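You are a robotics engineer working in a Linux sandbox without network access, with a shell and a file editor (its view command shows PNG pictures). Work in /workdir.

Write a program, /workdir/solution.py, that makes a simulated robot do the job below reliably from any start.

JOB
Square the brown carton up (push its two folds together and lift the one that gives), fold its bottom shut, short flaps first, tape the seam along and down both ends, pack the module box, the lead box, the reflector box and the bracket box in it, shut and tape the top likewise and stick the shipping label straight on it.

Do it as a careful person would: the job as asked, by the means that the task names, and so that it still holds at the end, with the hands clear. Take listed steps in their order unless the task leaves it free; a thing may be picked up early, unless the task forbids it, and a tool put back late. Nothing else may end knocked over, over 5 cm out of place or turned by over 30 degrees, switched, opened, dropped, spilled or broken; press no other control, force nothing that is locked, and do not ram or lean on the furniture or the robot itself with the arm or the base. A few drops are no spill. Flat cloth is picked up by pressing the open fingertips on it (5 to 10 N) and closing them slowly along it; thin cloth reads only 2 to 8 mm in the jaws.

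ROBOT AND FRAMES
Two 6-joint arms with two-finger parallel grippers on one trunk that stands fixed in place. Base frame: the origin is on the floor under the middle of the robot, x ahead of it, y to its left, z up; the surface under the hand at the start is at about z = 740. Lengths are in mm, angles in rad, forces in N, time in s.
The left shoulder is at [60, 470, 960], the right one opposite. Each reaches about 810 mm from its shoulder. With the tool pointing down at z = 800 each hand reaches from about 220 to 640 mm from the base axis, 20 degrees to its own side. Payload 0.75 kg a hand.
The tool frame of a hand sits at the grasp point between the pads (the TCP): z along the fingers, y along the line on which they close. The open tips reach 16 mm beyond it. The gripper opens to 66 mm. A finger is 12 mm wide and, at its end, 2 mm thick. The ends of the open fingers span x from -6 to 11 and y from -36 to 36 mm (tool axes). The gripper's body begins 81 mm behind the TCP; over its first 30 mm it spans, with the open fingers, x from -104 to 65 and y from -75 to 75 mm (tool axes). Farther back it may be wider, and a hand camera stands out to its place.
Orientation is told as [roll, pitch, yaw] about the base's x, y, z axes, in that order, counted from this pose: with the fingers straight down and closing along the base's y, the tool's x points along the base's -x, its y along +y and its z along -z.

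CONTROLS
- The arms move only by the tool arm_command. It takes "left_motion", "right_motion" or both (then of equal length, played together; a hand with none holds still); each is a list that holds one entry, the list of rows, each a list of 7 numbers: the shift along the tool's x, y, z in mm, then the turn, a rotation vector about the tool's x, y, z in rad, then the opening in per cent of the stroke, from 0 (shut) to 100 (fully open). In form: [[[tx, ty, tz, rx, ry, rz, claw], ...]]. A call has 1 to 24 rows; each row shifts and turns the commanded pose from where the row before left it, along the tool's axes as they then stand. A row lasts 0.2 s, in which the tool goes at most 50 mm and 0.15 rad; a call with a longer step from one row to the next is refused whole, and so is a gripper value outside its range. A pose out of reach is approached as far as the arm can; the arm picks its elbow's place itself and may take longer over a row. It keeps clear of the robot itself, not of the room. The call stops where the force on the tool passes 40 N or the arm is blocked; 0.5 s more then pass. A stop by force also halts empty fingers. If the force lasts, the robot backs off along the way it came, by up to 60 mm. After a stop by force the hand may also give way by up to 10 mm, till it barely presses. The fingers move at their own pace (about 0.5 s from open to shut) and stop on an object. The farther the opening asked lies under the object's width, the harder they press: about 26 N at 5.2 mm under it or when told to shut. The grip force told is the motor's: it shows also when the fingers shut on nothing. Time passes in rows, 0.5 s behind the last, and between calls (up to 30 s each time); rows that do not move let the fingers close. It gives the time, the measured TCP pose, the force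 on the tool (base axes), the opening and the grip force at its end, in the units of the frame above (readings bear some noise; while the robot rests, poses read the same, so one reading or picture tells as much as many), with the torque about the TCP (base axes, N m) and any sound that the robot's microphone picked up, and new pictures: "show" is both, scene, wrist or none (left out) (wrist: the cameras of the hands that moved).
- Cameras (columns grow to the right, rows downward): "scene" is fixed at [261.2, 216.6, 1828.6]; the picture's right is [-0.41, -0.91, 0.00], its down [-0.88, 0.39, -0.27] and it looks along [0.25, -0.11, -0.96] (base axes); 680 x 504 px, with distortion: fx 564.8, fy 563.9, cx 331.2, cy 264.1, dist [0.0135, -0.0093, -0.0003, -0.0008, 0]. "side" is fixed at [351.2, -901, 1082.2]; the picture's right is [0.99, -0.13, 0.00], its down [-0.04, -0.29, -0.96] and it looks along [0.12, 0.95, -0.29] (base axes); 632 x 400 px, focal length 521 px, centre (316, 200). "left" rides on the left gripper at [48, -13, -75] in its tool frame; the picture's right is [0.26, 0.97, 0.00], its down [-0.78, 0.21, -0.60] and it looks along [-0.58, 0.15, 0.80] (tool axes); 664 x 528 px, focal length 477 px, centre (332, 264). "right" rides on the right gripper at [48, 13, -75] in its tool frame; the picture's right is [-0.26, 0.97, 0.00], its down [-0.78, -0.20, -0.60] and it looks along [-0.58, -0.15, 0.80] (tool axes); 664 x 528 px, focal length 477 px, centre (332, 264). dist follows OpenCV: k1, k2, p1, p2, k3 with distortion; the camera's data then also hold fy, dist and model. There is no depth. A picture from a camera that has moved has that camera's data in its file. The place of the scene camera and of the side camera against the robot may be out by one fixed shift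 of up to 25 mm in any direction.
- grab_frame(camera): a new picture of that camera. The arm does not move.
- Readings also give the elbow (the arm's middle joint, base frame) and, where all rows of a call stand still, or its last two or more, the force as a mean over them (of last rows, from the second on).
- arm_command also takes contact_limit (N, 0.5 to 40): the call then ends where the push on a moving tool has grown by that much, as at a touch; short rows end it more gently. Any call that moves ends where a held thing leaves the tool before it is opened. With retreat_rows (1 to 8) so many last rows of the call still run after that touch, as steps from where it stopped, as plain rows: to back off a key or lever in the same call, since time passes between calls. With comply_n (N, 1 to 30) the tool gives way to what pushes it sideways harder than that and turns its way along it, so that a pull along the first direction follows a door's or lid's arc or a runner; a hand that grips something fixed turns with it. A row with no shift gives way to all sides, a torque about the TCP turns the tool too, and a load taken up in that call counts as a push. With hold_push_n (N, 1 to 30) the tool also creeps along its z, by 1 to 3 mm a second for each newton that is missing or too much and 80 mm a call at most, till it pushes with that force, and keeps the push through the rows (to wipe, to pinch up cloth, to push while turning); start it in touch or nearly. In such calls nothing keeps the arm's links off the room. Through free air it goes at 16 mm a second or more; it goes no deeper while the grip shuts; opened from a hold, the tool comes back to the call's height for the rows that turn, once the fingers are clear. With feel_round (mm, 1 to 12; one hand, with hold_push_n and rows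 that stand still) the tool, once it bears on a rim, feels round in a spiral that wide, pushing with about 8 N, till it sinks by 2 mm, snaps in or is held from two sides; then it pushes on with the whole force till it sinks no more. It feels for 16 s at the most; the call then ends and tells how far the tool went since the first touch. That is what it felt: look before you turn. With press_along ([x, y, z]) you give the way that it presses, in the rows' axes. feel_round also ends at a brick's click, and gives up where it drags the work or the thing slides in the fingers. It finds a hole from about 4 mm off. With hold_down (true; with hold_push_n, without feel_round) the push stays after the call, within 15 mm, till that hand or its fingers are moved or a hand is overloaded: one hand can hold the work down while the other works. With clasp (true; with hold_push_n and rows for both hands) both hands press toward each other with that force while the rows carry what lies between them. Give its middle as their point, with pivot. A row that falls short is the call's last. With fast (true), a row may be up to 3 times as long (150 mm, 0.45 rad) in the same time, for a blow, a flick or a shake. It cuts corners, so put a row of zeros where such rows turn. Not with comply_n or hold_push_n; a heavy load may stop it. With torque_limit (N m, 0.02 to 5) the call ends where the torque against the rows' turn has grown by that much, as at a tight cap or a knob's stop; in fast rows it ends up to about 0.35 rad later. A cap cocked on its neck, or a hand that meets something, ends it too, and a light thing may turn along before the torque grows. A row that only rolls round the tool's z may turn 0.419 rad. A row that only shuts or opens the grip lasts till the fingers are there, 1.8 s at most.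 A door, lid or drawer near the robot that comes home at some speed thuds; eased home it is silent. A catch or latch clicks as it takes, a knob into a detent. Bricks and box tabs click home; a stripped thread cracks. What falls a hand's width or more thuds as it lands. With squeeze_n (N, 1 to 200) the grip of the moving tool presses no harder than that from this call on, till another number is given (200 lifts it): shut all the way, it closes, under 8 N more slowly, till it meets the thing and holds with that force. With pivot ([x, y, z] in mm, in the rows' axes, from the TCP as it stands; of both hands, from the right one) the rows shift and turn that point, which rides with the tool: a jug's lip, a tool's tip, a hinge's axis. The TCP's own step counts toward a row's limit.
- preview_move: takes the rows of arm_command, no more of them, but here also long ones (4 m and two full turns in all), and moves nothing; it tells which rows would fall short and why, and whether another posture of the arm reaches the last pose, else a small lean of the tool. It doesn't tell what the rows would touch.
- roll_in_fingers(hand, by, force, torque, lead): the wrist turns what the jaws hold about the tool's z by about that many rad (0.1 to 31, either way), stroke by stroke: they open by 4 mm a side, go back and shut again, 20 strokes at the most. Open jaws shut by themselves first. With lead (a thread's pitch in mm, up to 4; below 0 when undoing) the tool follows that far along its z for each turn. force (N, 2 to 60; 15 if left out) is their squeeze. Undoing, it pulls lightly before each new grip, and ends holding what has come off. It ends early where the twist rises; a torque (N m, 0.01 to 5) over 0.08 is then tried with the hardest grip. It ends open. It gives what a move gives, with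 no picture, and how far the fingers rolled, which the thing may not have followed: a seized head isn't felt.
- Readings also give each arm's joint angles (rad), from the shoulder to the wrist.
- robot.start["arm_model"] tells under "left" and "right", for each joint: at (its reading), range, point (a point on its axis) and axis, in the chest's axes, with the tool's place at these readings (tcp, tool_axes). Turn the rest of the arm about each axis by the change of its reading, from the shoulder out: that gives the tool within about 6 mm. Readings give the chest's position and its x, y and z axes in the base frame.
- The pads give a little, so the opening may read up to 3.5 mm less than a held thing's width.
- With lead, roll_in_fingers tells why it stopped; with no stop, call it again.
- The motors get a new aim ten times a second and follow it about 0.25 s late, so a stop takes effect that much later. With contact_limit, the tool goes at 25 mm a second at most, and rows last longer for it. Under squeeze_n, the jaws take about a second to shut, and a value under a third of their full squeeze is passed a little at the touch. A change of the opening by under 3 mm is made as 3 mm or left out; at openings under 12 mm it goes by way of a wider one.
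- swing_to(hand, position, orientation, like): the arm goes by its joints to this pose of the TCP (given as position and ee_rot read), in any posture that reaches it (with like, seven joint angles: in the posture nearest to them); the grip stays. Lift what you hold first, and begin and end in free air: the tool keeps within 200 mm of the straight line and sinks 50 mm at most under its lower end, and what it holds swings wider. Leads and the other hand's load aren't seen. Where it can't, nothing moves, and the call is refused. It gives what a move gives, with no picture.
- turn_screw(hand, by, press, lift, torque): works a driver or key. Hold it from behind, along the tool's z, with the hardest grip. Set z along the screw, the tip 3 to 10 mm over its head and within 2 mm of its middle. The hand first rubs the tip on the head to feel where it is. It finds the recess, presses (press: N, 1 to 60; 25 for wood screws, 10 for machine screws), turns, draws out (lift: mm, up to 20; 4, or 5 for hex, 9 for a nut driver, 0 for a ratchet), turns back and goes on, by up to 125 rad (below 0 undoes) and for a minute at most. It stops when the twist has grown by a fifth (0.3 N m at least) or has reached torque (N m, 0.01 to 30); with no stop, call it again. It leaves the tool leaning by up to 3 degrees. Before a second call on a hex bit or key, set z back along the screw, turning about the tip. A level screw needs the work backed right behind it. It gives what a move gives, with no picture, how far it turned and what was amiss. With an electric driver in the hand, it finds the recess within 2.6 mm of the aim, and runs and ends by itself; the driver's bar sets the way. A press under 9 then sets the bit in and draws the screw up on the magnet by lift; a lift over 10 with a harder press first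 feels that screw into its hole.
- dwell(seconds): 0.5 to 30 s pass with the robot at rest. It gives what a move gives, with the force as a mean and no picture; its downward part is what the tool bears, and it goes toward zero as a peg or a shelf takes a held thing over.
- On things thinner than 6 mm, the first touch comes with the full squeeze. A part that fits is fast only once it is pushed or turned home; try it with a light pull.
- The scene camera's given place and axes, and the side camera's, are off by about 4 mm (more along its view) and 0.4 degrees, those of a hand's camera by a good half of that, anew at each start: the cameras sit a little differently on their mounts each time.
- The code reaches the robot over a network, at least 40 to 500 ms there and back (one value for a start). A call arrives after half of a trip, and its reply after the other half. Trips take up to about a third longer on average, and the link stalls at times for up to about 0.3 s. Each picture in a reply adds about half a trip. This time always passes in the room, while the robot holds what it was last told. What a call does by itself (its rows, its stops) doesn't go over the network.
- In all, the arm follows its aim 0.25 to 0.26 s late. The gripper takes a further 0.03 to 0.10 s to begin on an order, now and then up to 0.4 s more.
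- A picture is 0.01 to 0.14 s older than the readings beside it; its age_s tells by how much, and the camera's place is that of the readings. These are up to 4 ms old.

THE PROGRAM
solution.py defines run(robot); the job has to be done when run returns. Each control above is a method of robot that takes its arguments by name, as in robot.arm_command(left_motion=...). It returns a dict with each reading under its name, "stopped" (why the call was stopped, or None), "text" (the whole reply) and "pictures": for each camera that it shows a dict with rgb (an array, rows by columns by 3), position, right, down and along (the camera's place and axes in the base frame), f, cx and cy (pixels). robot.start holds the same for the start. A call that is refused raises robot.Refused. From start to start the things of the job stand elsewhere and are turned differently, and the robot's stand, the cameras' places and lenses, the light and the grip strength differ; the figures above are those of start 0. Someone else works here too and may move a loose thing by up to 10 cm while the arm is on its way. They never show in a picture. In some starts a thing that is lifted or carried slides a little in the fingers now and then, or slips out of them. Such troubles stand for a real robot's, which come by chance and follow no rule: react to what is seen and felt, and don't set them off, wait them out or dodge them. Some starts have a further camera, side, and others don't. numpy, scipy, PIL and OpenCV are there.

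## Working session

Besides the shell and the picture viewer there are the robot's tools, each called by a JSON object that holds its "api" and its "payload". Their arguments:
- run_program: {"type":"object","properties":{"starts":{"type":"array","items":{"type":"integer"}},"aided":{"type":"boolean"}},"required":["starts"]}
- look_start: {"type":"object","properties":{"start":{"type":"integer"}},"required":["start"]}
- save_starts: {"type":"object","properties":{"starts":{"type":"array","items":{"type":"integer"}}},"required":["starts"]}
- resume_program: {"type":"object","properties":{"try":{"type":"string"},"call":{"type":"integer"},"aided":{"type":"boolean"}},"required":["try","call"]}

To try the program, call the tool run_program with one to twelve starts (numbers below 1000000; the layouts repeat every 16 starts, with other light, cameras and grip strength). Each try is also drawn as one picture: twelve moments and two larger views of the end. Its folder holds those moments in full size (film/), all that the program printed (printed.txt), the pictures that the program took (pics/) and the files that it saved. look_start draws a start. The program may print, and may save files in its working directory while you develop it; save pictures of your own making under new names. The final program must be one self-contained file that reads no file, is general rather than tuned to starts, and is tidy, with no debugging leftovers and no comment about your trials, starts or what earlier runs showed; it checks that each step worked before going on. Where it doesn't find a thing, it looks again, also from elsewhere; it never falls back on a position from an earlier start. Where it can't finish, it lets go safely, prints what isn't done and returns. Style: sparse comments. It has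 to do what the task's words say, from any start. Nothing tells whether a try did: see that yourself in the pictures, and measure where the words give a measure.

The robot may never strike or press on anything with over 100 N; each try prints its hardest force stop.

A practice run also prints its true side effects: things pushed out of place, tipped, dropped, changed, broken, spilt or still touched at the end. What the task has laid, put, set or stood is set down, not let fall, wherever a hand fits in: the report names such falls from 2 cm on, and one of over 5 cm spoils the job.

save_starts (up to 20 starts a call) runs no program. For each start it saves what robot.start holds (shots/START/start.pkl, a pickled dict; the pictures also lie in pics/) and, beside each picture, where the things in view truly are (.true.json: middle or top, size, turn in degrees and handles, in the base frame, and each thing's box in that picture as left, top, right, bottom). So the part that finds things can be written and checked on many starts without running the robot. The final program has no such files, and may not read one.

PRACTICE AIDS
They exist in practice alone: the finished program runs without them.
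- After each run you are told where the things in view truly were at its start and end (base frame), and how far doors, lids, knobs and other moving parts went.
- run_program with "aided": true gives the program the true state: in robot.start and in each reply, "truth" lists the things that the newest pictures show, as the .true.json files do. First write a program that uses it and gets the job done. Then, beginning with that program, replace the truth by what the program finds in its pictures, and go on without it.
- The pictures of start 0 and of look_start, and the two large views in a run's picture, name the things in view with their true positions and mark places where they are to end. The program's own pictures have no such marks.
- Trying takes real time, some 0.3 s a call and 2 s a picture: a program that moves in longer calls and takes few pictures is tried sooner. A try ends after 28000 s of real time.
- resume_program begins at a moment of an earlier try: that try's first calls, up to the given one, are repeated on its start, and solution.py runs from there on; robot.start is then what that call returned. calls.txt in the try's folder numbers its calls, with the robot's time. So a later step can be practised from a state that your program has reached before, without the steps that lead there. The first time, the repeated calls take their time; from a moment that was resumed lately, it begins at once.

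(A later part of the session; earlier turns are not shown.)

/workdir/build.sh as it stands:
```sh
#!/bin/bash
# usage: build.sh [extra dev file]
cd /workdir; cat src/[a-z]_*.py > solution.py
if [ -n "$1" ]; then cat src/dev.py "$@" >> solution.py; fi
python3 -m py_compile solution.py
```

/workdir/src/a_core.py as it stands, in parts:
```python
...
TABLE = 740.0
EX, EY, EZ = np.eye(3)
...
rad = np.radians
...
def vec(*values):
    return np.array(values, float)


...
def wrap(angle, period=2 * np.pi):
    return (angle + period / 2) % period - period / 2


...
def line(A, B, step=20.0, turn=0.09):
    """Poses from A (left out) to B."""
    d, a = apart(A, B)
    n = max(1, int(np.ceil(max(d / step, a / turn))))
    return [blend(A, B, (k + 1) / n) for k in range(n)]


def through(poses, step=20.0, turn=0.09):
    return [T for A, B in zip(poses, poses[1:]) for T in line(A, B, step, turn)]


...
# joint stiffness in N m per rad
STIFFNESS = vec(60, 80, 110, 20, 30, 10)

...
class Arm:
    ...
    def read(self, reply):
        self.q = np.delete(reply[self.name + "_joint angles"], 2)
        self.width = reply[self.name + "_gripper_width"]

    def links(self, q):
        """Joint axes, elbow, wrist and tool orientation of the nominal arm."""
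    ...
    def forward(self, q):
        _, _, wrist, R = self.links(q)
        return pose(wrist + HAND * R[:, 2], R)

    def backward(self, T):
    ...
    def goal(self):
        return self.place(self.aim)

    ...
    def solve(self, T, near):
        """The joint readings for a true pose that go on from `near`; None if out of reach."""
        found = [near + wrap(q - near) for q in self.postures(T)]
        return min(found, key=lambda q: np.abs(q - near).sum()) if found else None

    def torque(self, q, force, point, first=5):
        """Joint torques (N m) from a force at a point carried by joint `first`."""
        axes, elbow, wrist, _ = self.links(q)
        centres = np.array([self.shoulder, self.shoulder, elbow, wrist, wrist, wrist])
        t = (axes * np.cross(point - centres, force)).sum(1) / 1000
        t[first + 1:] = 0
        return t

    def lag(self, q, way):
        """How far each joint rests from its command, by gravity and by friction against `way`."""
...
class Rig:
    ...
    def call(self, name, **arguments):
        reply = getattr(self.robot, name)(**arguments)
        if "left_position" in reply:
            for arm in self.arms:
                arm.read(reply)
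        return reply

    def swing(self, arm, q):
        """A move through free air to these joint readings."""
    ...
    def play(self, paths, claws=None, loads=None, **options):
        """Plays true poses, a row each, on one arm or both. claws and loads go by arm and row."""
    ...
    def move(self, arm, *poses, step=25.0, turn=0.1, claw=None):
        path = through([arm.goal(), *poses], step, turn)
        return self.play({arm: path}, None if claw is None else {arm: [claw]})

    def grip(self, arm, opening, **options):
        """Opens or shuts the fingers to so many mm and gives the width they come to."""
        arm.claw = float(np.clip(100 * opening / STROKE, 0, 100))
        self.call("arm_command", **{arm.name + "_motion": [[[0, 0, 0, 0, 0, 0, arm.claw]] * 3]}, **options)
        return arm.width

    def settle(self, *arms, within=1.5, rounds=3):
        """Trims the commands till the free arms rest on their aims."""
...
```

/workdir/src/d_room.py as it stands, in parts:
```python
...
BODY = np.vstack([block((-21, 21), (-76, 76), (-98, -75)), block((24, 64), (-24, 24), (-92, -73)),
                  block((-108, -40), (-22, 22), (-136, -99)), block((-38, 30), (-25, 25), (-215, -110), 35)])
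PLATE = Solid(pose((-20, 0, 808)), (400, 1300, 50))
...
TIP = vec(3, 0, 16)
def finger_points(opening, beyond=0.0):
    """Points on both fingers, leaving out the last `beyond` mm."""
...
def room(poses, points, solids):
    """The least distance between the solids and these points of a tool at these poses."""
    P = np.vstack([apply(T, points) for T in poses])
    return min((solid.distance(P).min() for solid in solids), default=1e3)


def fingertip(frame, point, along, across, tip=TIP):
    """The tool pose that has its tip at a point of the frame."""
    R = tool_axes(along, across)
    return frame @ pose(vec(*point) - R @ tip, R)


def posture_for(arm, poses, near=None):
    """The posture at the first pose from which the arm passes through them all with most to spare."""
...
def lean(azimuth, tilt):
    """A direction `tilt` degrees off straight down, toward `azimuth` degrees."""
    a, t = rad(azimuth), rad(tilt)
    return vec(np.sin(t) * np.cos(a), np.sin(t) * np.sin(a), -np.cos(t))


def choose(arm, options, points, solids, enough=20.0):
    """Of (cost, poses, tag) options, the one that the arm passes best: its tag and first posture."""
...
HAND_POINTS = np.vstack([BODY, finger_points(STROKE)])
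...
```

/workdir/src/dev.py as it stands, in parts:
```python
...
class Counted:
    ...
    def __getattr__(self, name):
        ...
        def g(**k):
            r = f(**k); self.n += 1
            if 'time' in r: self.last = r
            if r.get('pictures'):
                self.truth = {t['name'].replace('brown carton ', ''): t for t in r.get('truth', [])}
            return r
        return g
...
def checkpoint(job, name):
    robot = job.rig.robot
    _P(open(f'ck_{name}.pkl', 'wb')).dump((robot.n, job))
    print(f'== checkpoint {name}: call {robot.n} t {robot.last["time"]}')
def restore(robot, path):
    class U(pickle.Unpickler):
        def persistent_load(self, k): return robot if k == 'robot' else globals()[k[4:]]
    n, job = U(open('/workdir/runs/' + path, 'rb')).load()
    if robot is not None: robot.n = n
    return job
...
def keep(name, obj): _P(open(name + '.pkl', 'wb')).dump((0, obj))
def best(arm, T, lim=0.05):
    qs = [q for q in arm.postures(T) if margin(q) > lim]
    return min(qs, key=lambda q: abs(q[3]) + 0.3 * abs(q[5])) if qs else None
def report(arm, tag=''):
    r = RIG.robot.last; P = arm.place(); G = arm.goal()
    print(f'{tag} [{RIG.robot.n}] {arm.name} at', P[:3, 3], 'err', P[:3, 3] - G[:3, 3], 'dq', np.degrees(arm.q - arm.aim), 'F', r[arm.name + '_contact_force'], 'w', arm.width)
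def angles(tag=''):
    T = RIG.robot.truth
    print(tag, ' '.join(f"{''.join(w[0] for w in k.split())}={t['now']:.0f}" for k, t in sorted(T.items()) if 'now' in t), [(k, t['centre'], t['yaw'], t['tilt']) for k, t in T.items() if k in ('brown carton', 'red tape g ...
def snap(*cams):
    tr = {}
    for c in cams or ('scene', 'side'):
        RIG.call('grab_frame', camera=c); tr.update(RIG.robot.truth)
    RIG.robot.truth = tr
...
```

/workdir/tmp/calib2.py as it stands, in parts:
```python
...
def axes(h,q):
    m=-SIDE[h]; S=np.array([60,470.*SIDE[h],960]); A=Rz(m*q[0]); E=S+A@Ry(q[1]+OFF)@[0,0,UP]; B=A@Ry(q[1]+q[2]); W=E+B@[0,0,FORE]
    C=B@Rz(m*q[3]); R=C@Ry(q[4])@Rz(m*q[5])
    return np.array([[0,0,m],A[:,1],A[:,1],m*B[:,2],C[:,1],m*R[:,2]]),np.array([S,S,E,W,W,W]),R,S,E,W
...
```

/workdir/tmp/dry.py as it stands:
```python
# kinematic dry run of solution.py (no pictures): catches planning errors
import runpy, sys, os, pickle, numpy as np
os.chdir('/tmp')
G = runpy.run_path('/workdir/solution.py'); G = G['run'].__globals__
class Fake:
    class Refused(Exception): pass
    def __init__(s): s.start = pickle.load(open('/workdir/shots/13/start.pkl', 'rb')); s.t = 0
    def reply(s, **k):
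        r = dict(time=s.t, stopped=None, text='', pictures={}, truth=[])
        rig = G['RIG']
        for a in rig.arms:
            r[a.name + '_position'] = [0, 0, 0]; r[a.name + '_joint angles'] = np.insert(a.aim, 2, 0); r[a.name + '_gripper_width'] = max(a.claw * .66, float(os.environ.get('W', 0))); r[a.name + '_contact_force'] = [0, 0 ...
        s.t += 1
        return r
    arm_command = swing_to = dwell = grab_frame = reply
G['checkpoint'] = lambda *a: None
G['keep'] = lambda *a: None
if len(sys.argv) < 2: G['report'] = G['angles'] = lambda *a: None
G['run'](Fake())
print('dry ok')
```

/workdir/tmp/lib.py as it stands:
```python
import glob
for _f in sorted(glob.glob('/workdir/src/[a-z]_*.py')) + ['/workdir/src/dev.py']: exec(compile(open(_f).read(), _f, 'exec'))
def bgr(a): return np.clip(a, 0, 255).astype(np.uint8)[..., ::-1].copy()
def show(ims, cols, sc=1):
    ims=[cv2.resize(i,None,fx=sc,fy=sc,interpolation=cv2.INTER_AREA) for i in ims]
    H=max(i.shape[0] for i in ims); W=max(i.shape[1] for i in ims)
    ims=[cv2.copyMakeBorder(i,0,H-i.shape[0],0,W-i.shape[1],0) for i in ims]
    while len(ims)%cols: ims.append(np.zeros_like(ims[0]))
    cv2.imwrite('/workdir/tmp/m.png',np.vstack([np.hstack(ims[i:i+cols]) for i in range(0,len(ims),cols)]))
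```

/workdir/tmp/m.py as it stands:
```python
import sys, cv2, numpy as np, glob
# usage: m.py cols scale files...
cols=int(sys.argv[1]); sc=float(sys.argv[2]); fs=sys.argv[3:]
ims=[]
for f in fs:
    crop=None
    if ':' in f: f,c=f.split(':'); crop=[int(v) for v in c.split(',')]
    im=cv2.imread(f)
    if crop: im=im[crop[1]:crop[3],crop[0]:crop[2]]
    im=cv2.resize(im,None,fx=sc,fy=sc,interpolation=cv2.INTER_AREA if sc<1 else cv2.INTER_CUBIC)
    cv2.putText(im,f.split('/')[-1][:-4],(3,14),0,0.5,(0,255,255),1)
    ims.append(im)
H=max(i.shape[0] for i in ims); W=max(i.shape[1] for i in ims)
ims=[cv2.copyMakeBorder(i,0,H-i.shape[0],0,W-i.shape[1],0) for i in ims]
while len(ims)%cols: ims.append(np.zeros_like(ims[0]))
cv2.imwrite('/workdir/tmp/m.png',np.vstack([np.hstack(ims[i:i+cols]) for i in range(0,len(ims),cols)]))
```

```bash
cd /workdir; cat >> src/dev.py <<'E'
def stances(azs, tilts, rolls):
    for a in azs:
        for t in tilts:
            for r in rolls: yield lean(a, t), vec(np.cos(rad(r)), np.sin(rad(r)), 0)
E
python3 - <<'E'
s=open('/workdir/src/dev.py').read()
s=s.replace("            if 'time' in r: self.last = r\n","""            if 'time' in r: self.last = r
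            if name in ('arm_command', 'dwell') and 'RIG' in globals():
                with open('log.pkl', 'ab') as fh: pickle.dump({a.name: (a.solve(a.foot @ a.told, a.q + a.zero) + a.zero if a.solve(a.foot @ a.told, a.q) is not None else None, r[a.name + '_joint angles'], r[a.name + '_contact_force'], r[a.name + '_ft_torque'], r['stopped']) for a in RIG.arms}, fh)
""")
open('/workdir/src/dev.py','w').write(s)
E
cat > tmp/e9.py <<'E'
def run(robot):
    global RIG
    robot = Counted(robot); job = restore(robot, '008_start13/ck_cal.pkl'); RIG = rig = job.rig
    L, R = rig.left, rig.right; F = job.frame
    pts = np.vstack([BODY, finger_points(0, 10)])
    for s in stances([0], [15, 20], [0, 180]): print(room([fingertip(F, (-131, -15, 6), *s)], np.vstack([BODY, finger_points(0)]), [PLATE]), posture_for(L, [fingertip(F, (-131, -15, 6), *s)]))
    sl = (lean(0, 17), EX)
    lt = lambda x, z: fingertip(F, (x, -15, z), *sl)
    def rt(y, z, a): return fingertip(F, (-45, y, z), lean(90, a), (0, 1, 0), vec(3, -34, 16))
    rig.grip(L, 0)
    print(rig.swing(L, best(L, lt(-125, 60))), rig.swing(R, best(R, rt(-268, 80, 40))))
    rig.play({L: through([L.goal(), lt(-130, 30), lt(-130, 7)], 8), R: line(R.goal(), rt(-268, 8, 40))}); rig.settle(L, R, within=1); report(L); report(R)
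    snap('left')
    rig.play({L: line(L.goal(), lt(-120, 7), 3)}); rig.settle(L, within=1); report(L); snap('left')
    rig.play({L: line(L.goal(), lt(-120, -20), 5)}); report(L); snap('left', 'side'); angles()
    rig.play({R: through([R.goal(), rt(-268, -1, 40), rt(-248, -1, 40)], 4)}); report(R); snap('right', 'side'); angles()
    def arc(psi): return rt(-110 - 138 * np.cos(rad(psi)), -1 + 138 * np.sin(rad(psi)), np.interp(psi, [0, 15], [40, 55]))
    for a, b in [(0, 8), (8, 20)]:
        rig.play({R: [arc(p) for p in np.arange(a + 1, b + .1, 1)]}); report(L); report(R); snap('side', 'left'); angles()
    checkpoint(job, 'half')
E
./build.sh tmp/e9.py && python3 tmp/dry.py
```

```text
10.389512100263358 (np.float64(0.5195278004000483), array([ 1.2,  0.7,  1.6, -0.4,  0.8, -0.1]))
10.372479640106876 (np.float64(0.3048122803288642), array([ 1.2,  0.7,  1.6,  2.7, -0.8, -0.1]))
2.310459341224174 (np.float64(0.5230243196732085), array([ 1.2,  0.7,  1.6, -0.5,  0.7, -0. ]))
2.2924034709321006 (np.float64(0.4443835337969837), array([ 1.2,  0.7,  1.6,  2.6, -0.8, -0. ]))Traceback (most recent call last):
  File "/workdir/tmp/dry.py", line 19, in <module>
    G['run'](Fake())
    ~~~~~~~~^^^^^^^^
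  File "/workdir/solution.py", line 786, in run
    rig.grip(L, 0)
    ~~~~~~~~^^^^^^
  File "/workdir/solution.py", line 320, in grip
    self.call("arm_command", **{arm.name + "_motion": [[[0, 0, 0, 0, 0, 0, arm.claw]] * 3]}, **options)
    ~~~~~~~~~^^^^^^^^^^^^^^^^^^^^^^^^^^^^^^^^^^^^^^^^^^^^^^^^^^^^^^^^^^^^^^^^^^^^^^^^^^^^^^^^^^^^^^^^^^
  File "/workdir/solution.py", line 243, in call
    reply = getattr(self.robot, name)(**arguments)
  File "/workdir/solution.py", line 716, in g
    with open('log.pkl', 'ab') as fh: pickle.dump({a.name: (a.solve(a.foot @ a.told, a.q + a.zero) + a.zero if a.solve(a.foot @ a.told, a.q) is not None else None, r[a.name + '_joint angles'], r[a.name + '_contact_force'], r[a.name + '_ft_torque'], r['stopped']) for a in RIG.arms}, fh)
                                                                                                                                                                                                                               ~^^^^^^^^^^^^^^^^^^^^^^^
KeyError: 'left_ft_torque'
```

```bash
cd /workdir; sed -i "s/r\[a.name + '_contact_force'\] = \[0, 0, 0\]/r[a.name + '_contact_force'] = r[a.name + '_ft_torque'] = [0, 0, 0]/" tmp/dry.py; sed -i '/for s in stances/d' tmp/e9.py; ./build.sh tmp/e9.py && python3 tmp/dry.py
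```

```text
True True
dry ok
```

{"api": "resume_program", "payload": {"try": "008_start13", "call": 53, "aided": true}}

```text
start 13: the program ran to its end; ended at 97 s after 25 calls; force stops 1, the hardest at 40 N; side effects: none; picture: runs/019_start13/film.png
truly, at the start (base frame, mm): brown carton middle [425.0, 55.0, 742.0], turned -90.0 degrees; module box middle [305.0, 272.0, 758.0], turned -105.0 degrees; brown carton inside top [380.0, 55.0, 818.0], turned -90.0 degrees; lead box middle [445.0, 244.0, 755.0], turned 174.0 degrees; reflector box middle [401.0, 463.0, 751.0], turned 10.0 degrees; bracket box middle [419.0, -461.0, 756.0], turned 79.0 degrees; shipping label middle [555.0, 270.0, 815.0], turned -90.0 degrees; brown carton back bottom flap middle [336.0, -95.0, 751.0], turned to 0.0 degrees (shut 90.0, open 0.0); brown carton front bottom flap middle [336.0, 55.0, 742.0], turned to 0.0 degrees (shut 90.0, open 0.0); brown carton right bottom flap middle [340.0, -130.0, 744.0], turned to -0.0 degrees (shut 90.0, open 0.0); brown carton left bottom flap middle [340.0, 90.0, 748.0], turned to 0.0 degrees (shut 90.0, open 0.0); label feeder middle [581.0, 270.0, 777.0], turned -90.0 degrees; brown carton back wall middle [425.0, -95.0, 751.0], turned to 178.0 degrees (shut 90.0, open 0.0); brown carton right wall middle [425.0, -130.0, 744.0], turned to 2.0 degrees (shut 90.0, open 0.0); brown carton left wall middle [425.0, 90.0, 748.0], turned to 2.0 degrees (shut 90.0, open 0.0); brown carton back top flap middle [514.0, -95.0, 751.0], turned to 0.0 degrees (shut 90.0, open 0.0)
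truly, at the end (base frame, mm): brown carton middle [440.0, 65.0, 742.0], turned -92.0 degrees; module box middle [305.0, 272.0, 758.0], turned -105.0 degrees; brown carton inside top [396.0, 67.0, 819.0], turned -92.0 degrees; lead box middle [445.0, 244.0, 755.0], turned 174.0 degrees; reflector box middle [401.0, 463.0, 751.0], turned 10.0 degrees; bracket box middle [419.0, -461.0, 756.0], turned 79.0 degrees; shipping label middle [555.0, 270.0, 815.0], turned -90.0 degrees; brown carton front bottom flap middle [351.0, 69.0, 742.0], turned to -0.1 degrees (shut 90.0, open 0.0); brown carton left bottom flap middle [357.0, 104.0, 748.0], turned to 0.2 degrees (shut 90.0, open 0.0); brown carton right bottom flap middle [348.0, -116.0, 744.0], turned to -0.0 degrees (shut 90.0, open 0.0); brown carton right wall middle [433.0, -120.0, 744.0], turned to 2.0 degrees (shut 90.0, open 0.0); brown carton back bottom flap middle [346.0, -81.0, 751.0], turned to 0.0 degrees (shut 90.0, open 0.0); brown carton back wall middle [434.0, -84.0, 751.0], turned to 178.0 degrees (shut 90.0, open 0.0); brown carton left wall middle [441.0, 101.0, 748.0], turned to 2.0 degrees (shut 90.0, open 0.0); brown carton right top flap middle [518.0, -123.0, 745.0], turned to 0.3 degrees (shut 90.0, open 0.0); red tape gun middle [454.0, -310.0, 769.0], turned 0.0 degrees
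truly, parts that move: brown carton back bottom flap turns from 90 (shut) to 0 (open) degrees: 0 at the start, 0 to 0 on the way, 0 at the end; brown carton front bottom flap turns from 90 (shut) to 0 (open) degrees: 0 at the start, -0.6 to 0 on the way, -0.1 at the end; brown carton right bottom flap turns from 90 (shut) to 0 (open) degrees: -0 at the start, -0 to -0 on the way, -0 at the end; brown carton left bottom flap turns from 90 (shut) to 0 (open) degrees: 0 at the start, 0 to 0.4 on the way, 0.2 at the end; brown carton back wall turns from 90 (shut) to 0 (open) degrees: 178 at the start, 178 to 178 on the way, 178 at the end; brown carton right wall turns from 90 (shut) to 0 (open) degrees: 2 at the start, 2 to 2 on the way, 2 at the end; brown carton left wall turns from 90 (shut) to 0 (open) degrees: 2 at the start, 2 to 2 on the way, 2 at the end; brown carton back top flap turns from 90 (shut) to 0 (open) degrees: 0 at the start, 0 to 0 on the way, 0 at the end
True True
 [60] left at [289.2  39.5 761.3] err [ 0.1  0.4 -1. ] dq [-0.   0.1  0.  -0.1 -0.  -0.1] F [-1.1, 0.8, -0.6] w 0.0
 [60] right at [ 383.2 -194.9  781.4] err [ 0.7 -0.  -0.7] dq [ 0.   0.1 -0.1  0.  -0.2 -0.1] F [0.3, -1.3, -1.3] w 65.9
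 [65] left at [299.8  42.9 759.1] err [ 0.7  3.8 -3.2] dq [-0.3  0.1  0.4  0.1 -0.2 -0.3] F [2.0, -9.1, -1.1] w 0.0
stopped: stopped in row 6 (left hand): the force on the tool passed its limit at 40 N (the readings are from after the stop); the commanded pose is now the measured one
 [67] left at [300.6  38.8 758.3] err [0. 0. 0.] dq [0. 0. 0. 0. 0. 0.] F [2.2, -4.1, 0.1] w 0.0
 bbf=0 btf=0 bw=178 fbf=-1 lbf=0 lw=2 rbf=-0 rw=2 [('brown carton', [439.0, 50.0, 742.0], -91.0, 0), ('red tape gun', [454.0, -310.0, 769.0], 0.0, 0)]
 [70] right at [ 389.3 -176.2  776.4] err [ 6.9 -1.4  3.3] dq [-0.6 -0.2 -0.5  0.   0.1  0.3] F [-3.7, -5.4, 6.9] w 65.7
 bbf=0 bw=178 fbf=-1 lbf=0 lw=2 rbf=-0 rtf=0 rw=2 [('brown carton', [441.0, 63.0, 742.0], -91.0, 0), ('red tape gun', [454.0, -310.0, 769.0], 0.0, 0)]
 [73] left at [300.4  38.7 758.1] err [-0.1 -0.  -0.2] dq [ 0.   0.   0.1  0.  -0.1  0. ] F [1.1, -2.4, 0.5] w 0.0
 [73] right at [ 381.9 -180.5  791.4] err [-0.6 -2.1 -2.8] dq [-0.3  0.3  0.1 -0.   0.1  0. ] F [4.0, 2.2, -5.9] w 65.9
 bbf=0 bw=178 fbf=-0 lbf=0 lw=2 rbf=-0 rtf=0 rw=2 [('brown carton', [440.0, 65.0, 742.0], -92.0, 0), ('red tape gun', [454.0, -310.0, 769.0], 0.0, 0)]
 [76] left at [300.1  39.4 757.6] err [-0.4  0.7 -0.7] dq [ 0.   0.   0.2  0.  -0.1  0. ] F [0.8, -1.9, 0.0] w 0.0
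 [76] right at [ 382.6 -177.5  822.1] err [ 0.2 -1.5 -1.1] dq [-0.4  0.3 -0.  -0.1  0.5 -0.1] F [6.0, 2.1, -5.8] w 65.9
 bbf=0 bw=178 fbf=-0 lbf=0 lw=2 rbf=-0 rtf=0 rw=2 [('brown carton', [440.0, 65.0, 742.0], -92.0, 0), ('red tape gun', [454.0, -310.0, 769.0], 0.0, 0)]
== checkpoint half: call 78 t 96.5
```

```bash
cd /workdir; python3 tmp/m.py 3 2.2 $(ls runs/019_start13/pics/*_left.png | head -3 | sed 's/$/:210,40,460,260/'); cat > tmp/t3.py <<'E'
exec(open('/workdir/tmp/lib.py').read())
import sys
np.set_printoptions(precision=2)
job=restore(None,'008_start13/ck_cal.pkl'); rig=job.rig
rows=[]
for fn in sys.argv[1:]:
    fh=open(fn,'rb')
    while True:
        try: d=pickle.load(fh)
        except EOFError: break
        for a in rig.arms:
            qt,q,Fo,M,stop=d[a.name]
            if qt is None or stop: continue
            q=np.delete(q,2); axes=a.links(q)[0]
            tau=a.torque(q,vec(*Fo),a.forward(q)[:3,3])+axes@vec(*M)
            rows.append(np.r_[np.degrees(wrap(q-qt)),tau,np.degrees(a.lag(q,np.zeros(6)))])
R=np.array(rows)
for j in range(6):
    x=R[:,j]-R[:,12+j]; y=R[:,6+j]; A=np.c_[x,np.ones(len(x))]; c=np.linalg.lstsq(A,y,rcond=None)[0]
    print(j,'K Nm/rad %.1f'%np.degrees(c[0]),'off %.2f'%c[1],'res %.3f'%np.std(y-A@c),'range',x.min().round(2),x.max().round(2))
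print(R[:,[1,7,13,2,8,14]][::2])
E
python3 tmp/t3.py runs/019_start13/log.pkl
```

```text
0 K Nm/rad 30.0 off 0.08 res 0.461 range -0.66 0.37
1 K Nm/rad 43.2 off 0.25 res 0.692 range -1.44 1.47
2 K Nm/rad 197.4 off 0.18 res 0.840 range -0.73 0.52
3 K Nm/rad 0.1 off -0.06 res 0.207 range -0.25 0.37
4 K Nm/rad 16.3 off -0.14 res 0.793 range -0.18 0.47
5 K Nm/rad -1.9 off 0.01 res 0.022 range -0.49 0.39
[[ 0.83  0.01  0.67  0.28  0.01  0.25]
 [ 0.15 -2.18  1.43 -0.17 -1.83  0.25]
 [ 0.26 -0.68  1.43  0.32  0.41  0.25]
 [ 0.78  0.35  1.43  0.75  1.86  0.25]
 [ 1.31  0.56  1.43  0.77  0.63  0.25]
 [ 0.3   0.2   1.45  0.67  2.66  0.25]
 [ 1.   -0.66  1.45 -0.4  -0.7   0.25]
 [ 1.7  -0.39  1.44 -0.48 -1.71  0.25]
 [ 1.85 -1.07  1.44 -0.04 -3.07  0.25]
 [ 0.   -0.67  1.44  0.06 -1.46  0.25]
 [ 0.   -0.69  1.44  0.06 -1.06  0.25]
 [ 0.   -0.33  1.44  0.17 -0.72  0.25]]
```

View /workdir/tmp/m.png

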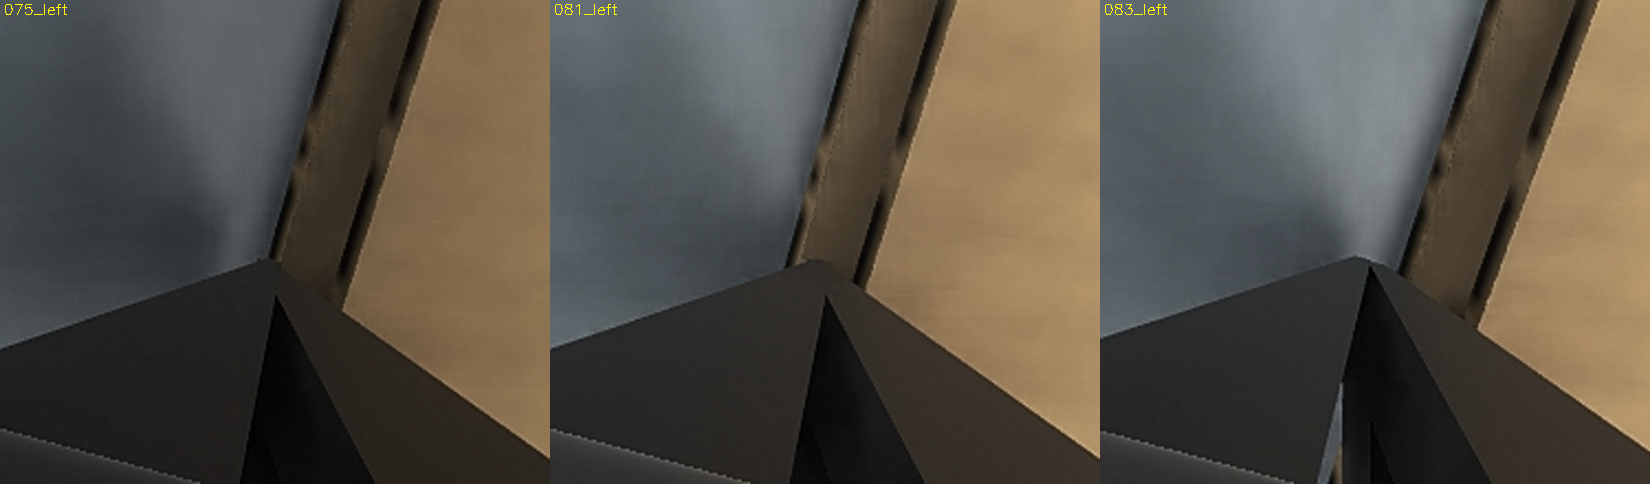

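```bash
cd /workdir; cat > tmp/e10.py <<'E'
def run(robot):
    global RIG
    robot = Counted(robot); job = restore(robot, '008_start13/ck_cal.pkl'); RIG = rig = job.rig
    L, R = rig.left, rig.right; F = job.frame
    out = []
    for p, s in [((330, 390), (lean(-20, 10), EX)), ((620, 480), (lean(0, 40), EY))]:
        lt = lambda z: fingertip(np.eye(4), (*p, TABLE + z), *s)
        rig.grip(L, 0); rig.swing(L, best(L, lt(80))); rig.move(L, lt(5)); rig.settle(L); report(L)
        for f in [(0, 0, 0), (0, 0, 6), (0, 0, 12), (5, 0, 12), (-5, 0, 12), (0, 5, 12), (0, -5, 12), (0, 0, 18), (4, 4, 18), (-4, -4, 18), (0, 0, 6), (0, 0, 0)]:
            rig.loads['left'] = [(vec(*f), TIP)]
            rig.play({L: [lt(0)] * 2}); r = rig.call('dwell', seconds=0.6); report(L, str(f))
            out.append((L.backward(L.told), L.q.copy(), r['left_contact_force'], r['left_ft_torque']))
        rig.loads['left'] = (); rig.move(L, lt(100))
    keep('k', out)
E
./build.sh tmp/e10.py && python3 tmp/dry.py
```

```text
Traceback (most recent call last):
  File "/workdir/tmp/dry.py", line 19, in <module>
    G['run'](Fake())
    ~~~~~~~~^^^^^^^^
  File "/workdir/solution.py", line 789, in run
    rig.loads['left'] = (); rig.move(L, lt(100))
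                            ~~~~~~~~^^^^^^^^^^^^
  File "/workdir/solution.py", line 315, in move
    return self.play({arm: path}, None if claw is None else {arm: [claw]})
           ~~~~~~~~~^^^^^^^^^^^^^^^^^^^^^^^^^^^^^^^^^^^^^^^^^^^^^^^^^^^^^^
  File "/workdir/solution.py", line 281, in play
    raise Failed(f"the {arm.name} hand cannot reach {T[:3, 3].round()}")
<run_path>.Failed: the left hand cannot reach [612. 480. 794.]
```

{"api": "resume_program", "payload": {"try": "008_start13", "call": 53}}

```text
start 13: the program ran to its end; ended at 141 s after 61 calls; force stops 5, the hardest at 50 N; side effects: none; picture: runs/020_start13/film.png
truly, at the start (base frame, mm): brown carton middle [425.0, 55.0, 742.0], turned -90.0 degrees; module box middle [305.0, 272.0, 758.0], turned -105.0 degrees; brown carton inside top [380.0, 55.0, 818.0], turned -90.0 degrees; lead box middle [445.0, 244.0, 755.0], turned 174.0 degrees; reflector box middle [401.0, 463.0, 751.0], turned 10.0 degrees; bracket box middle [419.0, -461.0, 756.0], turned 79.0 degrees; shipping label middle [555.0, 270.0, 815.0], turned -90.0 degrees; brown carton back bottom flap middle [336.0, -95.0, 751.0], turned to 0.0 degrees (shut 90.0, open 0.0); brown carton front bottom flap middle [336.0, 55.0, 742.0], turned to 0.0 degrees (shut 90.0, open 0.0); brown carton right bottom flap middle [340.0, -130.0, 744.0], turned to -0.0 degrees (shut 90.0, open 0.0); brown carton left bottom flap middle [340.0, 90.0, 748.0], turned to 0.0 degrees (shut 90.0, open 0.0); label feeder middle [581.0, 270.0, 777.0], turned -90.0 degrees; brown carton back wall middle [425.0, -95.0, 751.0], turned to 178.0 degrees (shut 90.0, open 0.0); brown carton right wall middle [425.0, -130.0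, 744.0], turned to 2.0 degrees (shut 90.0, open 0.0); brown carton left wall middle [425.0, 90.0, 748.0], turned to 2.0 degrees (shut 90.0, open 0.0); brown carton back top flap middle [514.0, -95.0, 751.0], turned to 0.0 degrees (shut 90.0, open 0.0)
truly, at the end (base frame, mm): module box middle [345.0, 291.0, 758.0], turned -100.0 degrees; brown carton inside top [380.0, 55.0, 818.0], turned -90.0 degrees; lead box middle [445.0, 244.0, 755.0], turned 174.0 degrees; reflector box middle [401.0, 463.0, 751.0], turned 10.0 degrees; bracket box middle [419.0, -461.0, 756.0], turned 79.0 degrees; shipping label middle [555.0, 270.0, 815.0], turned -90.0 degrees; label feeder middle [581.0, 270.0, 777.0], turned -90.0 degrees; leaflet middle [724.0, 830.0, 873.0], turned -90.0 degrees; brown carton left top flap middle [510.0, 90.0, 748.0], turned to 0.0 degrees (shut 90.0, open 0.0); brown carton left wall middle [425.0, 90.0, 748.0], turned to 2.0 degrees (shut 90.0, open 0.0); brown carton front top flap middle [514.0, 55.0, 742.0], turned to 0.0 degrees (shut 90.0, open 0.0)
truly, parts that move: brown carton back bottom flap turns from 90 (shut) to 0 (open) degrees: 0 at the start, 0 to 0 on the way, 0 at the end; brown carton front bottom flap turns from 90 (shut) to 0 (open) degrees: 0 at the start, 0 to 0 on the way, 0 at the end; brown carton right bottom flap turns from 90 (shut) to 0 (open) degrees: -0 at the start, -0 to -0 on the way, -0 at the end; brown carton left bottom flap turns from 90 (shut) to 0 (open) degrees: 0 at the start, 0 to 0 on the way, 0 at the end; brown carton back wall turns from 90 (shut) to 0 (open) degrees: 178 at the start, 178 to 178 on the way, 178 at the end; brown carton right wall turns from 90 (shut) to 0 (open) degrees: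 2 at the start, 2 to 2 on the way, 2 at the end; brown carton left wall turns from 90 (shut) to 0 (open) degrees: 2 at the start, 2 to 2 on the way, 2 at the end; brown carton back top flap turns from 90 (shut) to 0 (open) degrees: 0 at the start, 0 to 0 on the way, 0 at the end
 [-0.7, 1.4, 1.0] w 0.0
(0, 0, 6) [80] left at [337.1 383.9 762.7] err [ 9.7 -4.1  6.8] dq [ 0.3 -1.  -0.4 -0.1 -1.   0.2] F [-2.4, -0.1, -6.8] w 0.1
(0, 0, 0) [82] left at [345.8 381.3 771.2] err [18.4 -6.7 15.3] dq [ 0.3 -2.4 -0.8 -0.2 -1.4  0. ] F [-0.1, 0.3, -6.2] w 0.0
 [89] left at [632.5 478.5 778.5] err [20.5 -1.5 19.3] dq [  -0.1    0.1   -0.1 -170.3  -13.   170.1] F [5.0, -0.2, 0.8] w 0.0
(0, 0, 0) [91] left at [631.5 479.9 773. ] err [19.5 -0.1 18.8] dq [  -0.1    0.     0.1 -171.4  -14.   172.2] F [-5.6, 0.4, 3.6] w 0.0
(0, 0, 6) [93] left at [625.3 480.4 756.4] err [13.3  0.4  2.2] dq [  -0.1    1.6    0.1 -170.6  -13.7  171. ] F [-2.1, 0.6, 12.8] w 0.0
(0, 0, 12) [95] left at [625.8 480.9 756.7] err [13.8  0.9  2.5] dq [  -0.2    1.6   -0.  -170.9  -13.6  171.4] F [6.5, -0.7, 24.0] w 0.0
(5, 0, 12) [97] left at [625.5 481.1 756.3] err [13.4  1.1  2.1] dq [  -0.1    1.6   -0.  -169.7  -13.4  170.4] F [22.0, -1.0, 26.0] w 0.0
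(-5, 0, 12) [99] left at [625.  480.9 755.3] err [13.   0.9  1.1] dq [  -0.1    1.7    0.1 -169.8  -13.7  170.3] F [-5.7, -0.3, 24.7] w 0.0
(0, 5, 12) [101] left at [625.  480.1 755.3] err [13.   0.1  1.1] dq [  -0.     1.7    0.1 -169.3  -13.7  169.9] F [8.8, 13.2, 27.6] w 0.0
(0, -5, 12) [103] left at [625.5 481.8 756.4] err [13.5  1.8  2.2] dq [  -0.1    1.6   -0.  -168.6  -13.4  169.5] F [11.8, -13.3, 23.2] w 0.0
stopped: stopped in row 2 (left hand): the force on the tool passed its limit at 48 N (the readings are from after the stop); the commanded pose is now the measured one
(0, 0, 18) [105] left at [625.7 480.3 756.9] err [0. 0. 0.] dq [ 0.   0.   0.   0.1  0.  -0.1] F [-1.8, 0.2, 2.9] w 0.0
stopped: stopped in row 4 (left hand): the force on the tool passed its limit at 45 N (the readings are from after the stop); the commanded pose is now the measured one
(4, 4, 18) [107] left at [610.1 478.5 758.1] err [-0.1  0.  -0.1] dq [ 0.   0.   0.1  0.2 -0.1 -0.1] F [1.3, 0.5, 1.0] w 0.0
stopped: stopped in row 3 (left hand): the force on the tool passed its limit at 40 N (the readings are from after the stop); the commanded pose is now the measured one
(-4, -4, 18) [109] left at [610.5 481.  757.5] err [0.2 0.1 0.1] dq [ 0.   0.   0.   1.1 -0.1 -1.1] F [0.2, -0.9, 2.4] w 0.1
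(0, 0, 6) [111] left at [611.1 480.8 756.4] err [-1.   0.8  2.2] dq [ 0.1 -0.5  0.1  7.9  0.7 -7.6] F [-14.2, -0.3, 19.9] w 0.0
(0, 0, 0) [113] left at [617.  481.3 761.4] err [5.  1.3 7.2] dq [-0.2 -0.5 -0.3 -0.8 -0.5  0.7] F [-4.8, 1.2, 2.8] w 0.0
```

```bash
cd /workdir; cat > tmp/t3.py <<'E'
exec(open('/workdir/tmp/lib.py').read())
np.set_printoptions(precision=2)
job=restore(None,'008_start13/ck_cal.pkl'); a=job.rig.left
out=restore(None,'020_start13/k.pkl'); rows=[]
for qs,q,Fo,M in out:
    qt=min(qs,key=lambda x:abs(x-q).sum()); axes=a.links(q)[0]
    rows.append(np.r_[np.degrees(wrap(q-qt)),a.torque(q,vec(*Fo),a.forward(q)[:3,3])+axes@vec(*M),np.degrees(a.lag(q,np.zeros(6)))])
for R in (np.array(rows[:12]),np.array(rows[12:])):
  for j in range(6):
    x=R[:,j]; y=R[:,6+j]; A=np.c_[x,np.ones(len(x))]; c=np.linalg.lstsq(A,y,rcond=None)[0]
    print(j,'K Nm/rad %.1f'%np.degrees(c[0]),'zero at %.2f model %.2f'%(-c[1]/c[0],R[0,12+j]),'res %.3f'%np.std(y-A@c),'range',x.min().round(2),x.max().round(2))
E
python3 tmp/t3.py
```

```text
0 K Nm/rad 134.2 zero at 0.13 model 0.00 res 0.286 range -1.32 1.28
1 K Nm/rad 24.2 zero at 6.40 model 0.92 res 4.117 range -3.89 -0.0
2 K Nm/rad 270.3 zero at -0.01 model 0.25 res 2.508 range -1.42 0.91
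3 K Nm/rad 7.7 zero at 0.86 model -0.02 res 0.182 range -1.98 1.6
4 K Nm/rad 40.3 zero at -0.43 model 0.09 res 1.272 range -2.24 0.65
5 K Nm/rad -0.9 zero at -0.96 model 0.00 res 0.047 range -1.55 1.38
0 K Nm/rad 164.8 zero at -0.06 model 0.00 res 0.410 range -2.66 2.55
1 K Nm/rad 273.1 zero at 0.25 model 1.42 res 2.042 range -3.82 0.16
2 K Nm/rad 357.3 zero at 0.21 model 0.25 res 0.968 range -2.7 0.58
3 K Nm/rad -0.2 zero at 11.55 model -0.01 res 0.161 range -1.96 8.17
4 K Nm/rad 132.9 zero at 0.10 model 0.33 res 0.588 range -3.37 0.52
5 K Nm/rad -0.4 zero at -2.32 model 0.00 res 0.087 range -7.77 1.97
```

```bash
cd /workdir; head -17 runs/020_start13/printed.txt | cut -c1-250; sed -i 's/^for R in .*/for R in ():/' tmp/t3.py; cat >> tmp/t3.py <<'E'
for r in rows: print(r[[0,1,2,4]], r[[6,7,8,10]])
E
python3 tmp/t3.py
```

```text
 [58] left at [327.1 387.9 760. ] err [-0.3 -0.  -0.9] dq [-0.1  0.2  0.1  1.3 -0.4 -1.7] F [3.9, 2.4, 3.7] w 0.0
(0, 0, 0) [60] left at [325.5 387.5 755.6] err [-1.9 -0.4 -0.3] dq [ 0.1 -0.1  0.4  1.  -0.3 -1.5] F [0.8, 4.1, 15.8] w 0.0
(0, 0, 6) [62] left at [325.6 387.6 755.7] err [-1.8 -0.3 -0.3] dq [-0.  -0.1  0.4  1.7 -0.3 -2.3] F [1.0, 3.7, 25.2] w 0.0
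(0, 0, 12) [64] left at [326.2 387.7 755.4] err [-1.2 -0.2 -0.6] dq [-0.   0.   0.3  1.3 -0.3 -1.9] F [2.1, 2.7, 37.1] w 0.0
stopped: stopped in row 2 (left hand): the force on the tool passed its limit at 50 N (the readings are from after the stop); the commanded pose is now the measured one
(5, 0, 12) [66] left at [327.6 387.7 756.7] err [0. 0. 0.] dq [0. 0. 0. 0. 0. 0.] F [-0.4, -0.1, 0.5] w 0.0
(-5, 0, 12) [68] left at [328.2 387.7 756. ] err [ 0.8 -0.3  0.1] dq [-0.1  0.  -0.   1.3 -0.2 -1.4] F [-17.4, 4.8, 24.4] w 1.4
(0, 5, 12) [70] left at [326.6 387.3 755.8] err [-0.7 -0.6 -0.2] dq [ 0.1  0.  -0.   0.6  0.2 -0.8] F [-2.2, 14.3, 28.4] w 0.0
(0, -5, 12) [72] left at [326.7 387.6 755.8] err [-0.7 -0.4 -0.2] dq [ 0.1  0.  -0.   0.2  0.2  0. ] F [8.1, -11.6, 25.4] w 0.0
(0, 0, 18) [74] left at [327.1 387.5 755.8] err [-0.3 -0.4 -0.1] dq [ 0.1  0.  -0.   0.2  0.1 -0.3] F [-1.5, 0.0, 8.6] w 0.0
(4, 4, 18) [76] left at [326.1 386.6 756.2] err [-1.2 -1.3  0.3] dq [ 0.5 -0.1 -0.  -1.6  0.4  1.7] F [9.8, 5.6, 7.9] w 0.0
(-4, -4, 18) [78] left at [334.3 392.6 757.5] err [6.9 4.6 1.5] dq [-1.2 -0.1 -0.1 -0.1 -1.1 -0.7] F [-0.7, 1.4, 1.0] w 0.0
(0, 0, 6) [80] left at [337.1 383.9 762.7] err [ 9.7 -4.1  6.8] dq [ 0.3 -1.  -0.4 -0.1 -1.   0.2] F [-2.4, -0.1, -6.8] w 0.1
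(0, 0, 0) [82] left at [345.8 381.3 771.2] err [18.4 -6.7 15.3] dq [ 0.3 -2.4 -0.8 -0.2 -1.4  0. ] F [-0.1, 0.3, -6.2] w 0.0
 [89] left at [632.5 478.5 778.5] err [20.5 -1.5 19.3] dq [  -0.1    0.1   -0.1 -170.3  -13.   170.1] F [5.0, -0.2, 0.8] w 0.0
(0, 0, 0) [91] left at [631.5 479.9 773. ] err [19.5 -0.1 18.8] dq [  -0.1    0.     0.1 -171.4  -14.   172.2] F [-5.6, 0.4, 3.6] w 0.0
(0, 0, 6) [93] left at [625.3 480.4 756.4] err [13.3  0.4  2.2] dq [  -0.1    1.6    0.1 -170.6  -13.7  171. ] F [-2.1, 0.6, 12.8] w 0.0
[-0.18 -0.35  0.07  0.19] [-1.21 -4.01 -1.69 -0.2 ]
[-0.29 -1.58 -0.4  -0.28] [-1.05 -7.07 -3.55 -0.98]
[-0.29 -2.69 -0.97 -0.75] [ -0.96 -10.92  -6.11  -1.89]
[ 0. -0.  0.  0.] [ 0.1  -0.08  0.08  0.04]
[ 0.17 -1.4   0.91  0.65] [ 0.13 -3.23  5.06  2.63]
[-1.32 -1.9   0.09 -0.27] [-3.7  -6.85 -1.14 -0.  ]
[ 1.28 -2.39 -0.7  -1.48] [ 2.37 -9.38 -8.96 -3.04]
[-0.02 -3.37 -0.77 -1.46] [ 0.16 -1.99 -0.41  0.11]
[-0.93 -3.89 -1.42 -2.24] [-2.42 -3.87 -4.83 -1.85]
[ 0.04 -3.09 -0.23 -1.6 ] [-0.38  0.13  0.56  0.36]
[ 0.15 -1.95 -0.24 -1.61] [0.31 2.33 2.05 0.65]
[ 0.15 -2.09 -0.18 -1.49] [-0.06  2.05  1.32  0.51]
[-0.11  0.16  0.45  0.52] [-0.15 -1.01  0.91  0.22]
[-0.11 -0.63 -0.54 -0.66] [-0.33 -6.95 -3.4  -1.66]
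[-0.17 -3.03 -1.64 -2.01] [  0.33 -15.33 -10.56  -4.76]
[-0.12 -3.82 -2.7  -3.37] [  0.52 -20.18 -17.7   -7.76]
[-0.1  -2.12 -0.46 -0.59] [  0.14 -12.57  -5.42  -2.52]
[-2.66 -2.91 -1.52 -1.48] [ -7.53 -17.5  -12.23  -4.9 ]
[ 2.55 -3.03 -1.64 -2.47] [  7.56 -16.04 -12.41  -5.79]
[ 0. -0.  0.  0.] [-0.1  -1.14 -0.1  -0.02]
[ 0.    0.    0.06 -0.11] [-0.28 -0.55 -0.56 -0.05]
[ 0.    0.    0.   -0.06] [ 0.51 -1.1  -0.56 -0.09]
[ 0.2  -2.61  0.03 -0.29] [ 0.19 -8.09 -0.62 -0.38]
[-0.09 -0.19  0.58  0.04] [-0.67 -0.47  1.11  0.55]
```

```bash
cd /workdir
python3 - <<'E'
s=open('/workdir/src/a_core.py').read()
s=s.replace("vec(60, 80, 110, 20, 30, 10)","vec(155, 210, 300, 80, 120, 30)")
open('/workdir/src/a_core.py','w').write(s)
s=open('/workdir/src/dev.py').read()
a=s.index("            if name in ('arm_command'"); b=s.index("            if r.get('pictures')")
s=s[:a]+"""            extra = [l for l in r.get('text', '').split('\\n') if l and not l.startswith(('time', 'left_', 'right_', 'chest', 'stopped', 'picture'))]
            if extra and name != 'grab_frame': print(f'   #{self.n} {name}:', ' | '.join(extra)[:260])
"""+s[b:]
open('/workdir/src/dev.py','w').write(s)
E
cat > tmp/e9.py <<'E'
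def run(robot):
    global RIG
    robot = Counted(robot); job = restore(robot, '008_start13/ck_cal.pkl'); RIG = rig = job.rig
    L, R = rig.left, rig.right; F = job.frame
    def lt(x, z): return fingertip(F, (x, -15, z), lean(-38, 45), (0, 0, -1), vec(3, 34, 16))
    def rt(y, z, a): return fingertip(F, (-45, y, z), lean(90, a), (0, 1, 0), vec(3, -34, 16))
    print(choose(L, [(0, [lt(-134, 60), lt(-134, 6), lt(-120, 0)], 0)], HAND_POINTS, []))
    print(rig.swing(L, posture_for(L, through([lt(-134, 61), lt(-134, 60), lt(-134, 6), lt(-120, 0)]), L.aim)[1]), rig.swing(R, best(R, rt(-268, 80, 40))))
    rig.play({L: through([L.goal(), lt(-135, 7)], 8), R: line(R.goal(), rt(-268, 8, 40))}); rig.settle(L, R, within=1); report(L); report(R)
    snap('left')
    rig.play({L: line(L.goal(), lt(-120, 7), 3)}); report(L); snap('left', 'side'); angles()
    rig.play({L: line(L.goal(), lt(-120, 3), 2)}); rig.loads['left'] = [(vec(0, 0, 14), vec(3, 34, 16))]; rig.play({L: [L.goal()] * 2}); report(L); snap('left', 'side'); angles()
    rig.play({R: through([R.goal(), rt(-268, 0, 40), rt(-248, 0, 40)], 4)}); report(R); snap('right', 'side'); angles()
    def arc(psi): return rt(-110 - 138 * np.cos(rad(psi)), 138 * np.sin(rad(psi)), np.interp(psi, [0, 15], [40, 55]))
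    for a, b in [(0, 8), (8, 18)]:
        rig.play({R: [arc(p) for p in np.arange(a + 1, b + .1, 1)]}); report(L); report(R); snap('side', 'left'); angles()
    checkpoint(job, 'half')
E
./build.sh tmp/e9.py && python3 tmp/dry.py
```

```text
(0, array([ 1.2,  0.4,  2. ,  1.5, -0.4,  0.4]))
True True
dry ok
```

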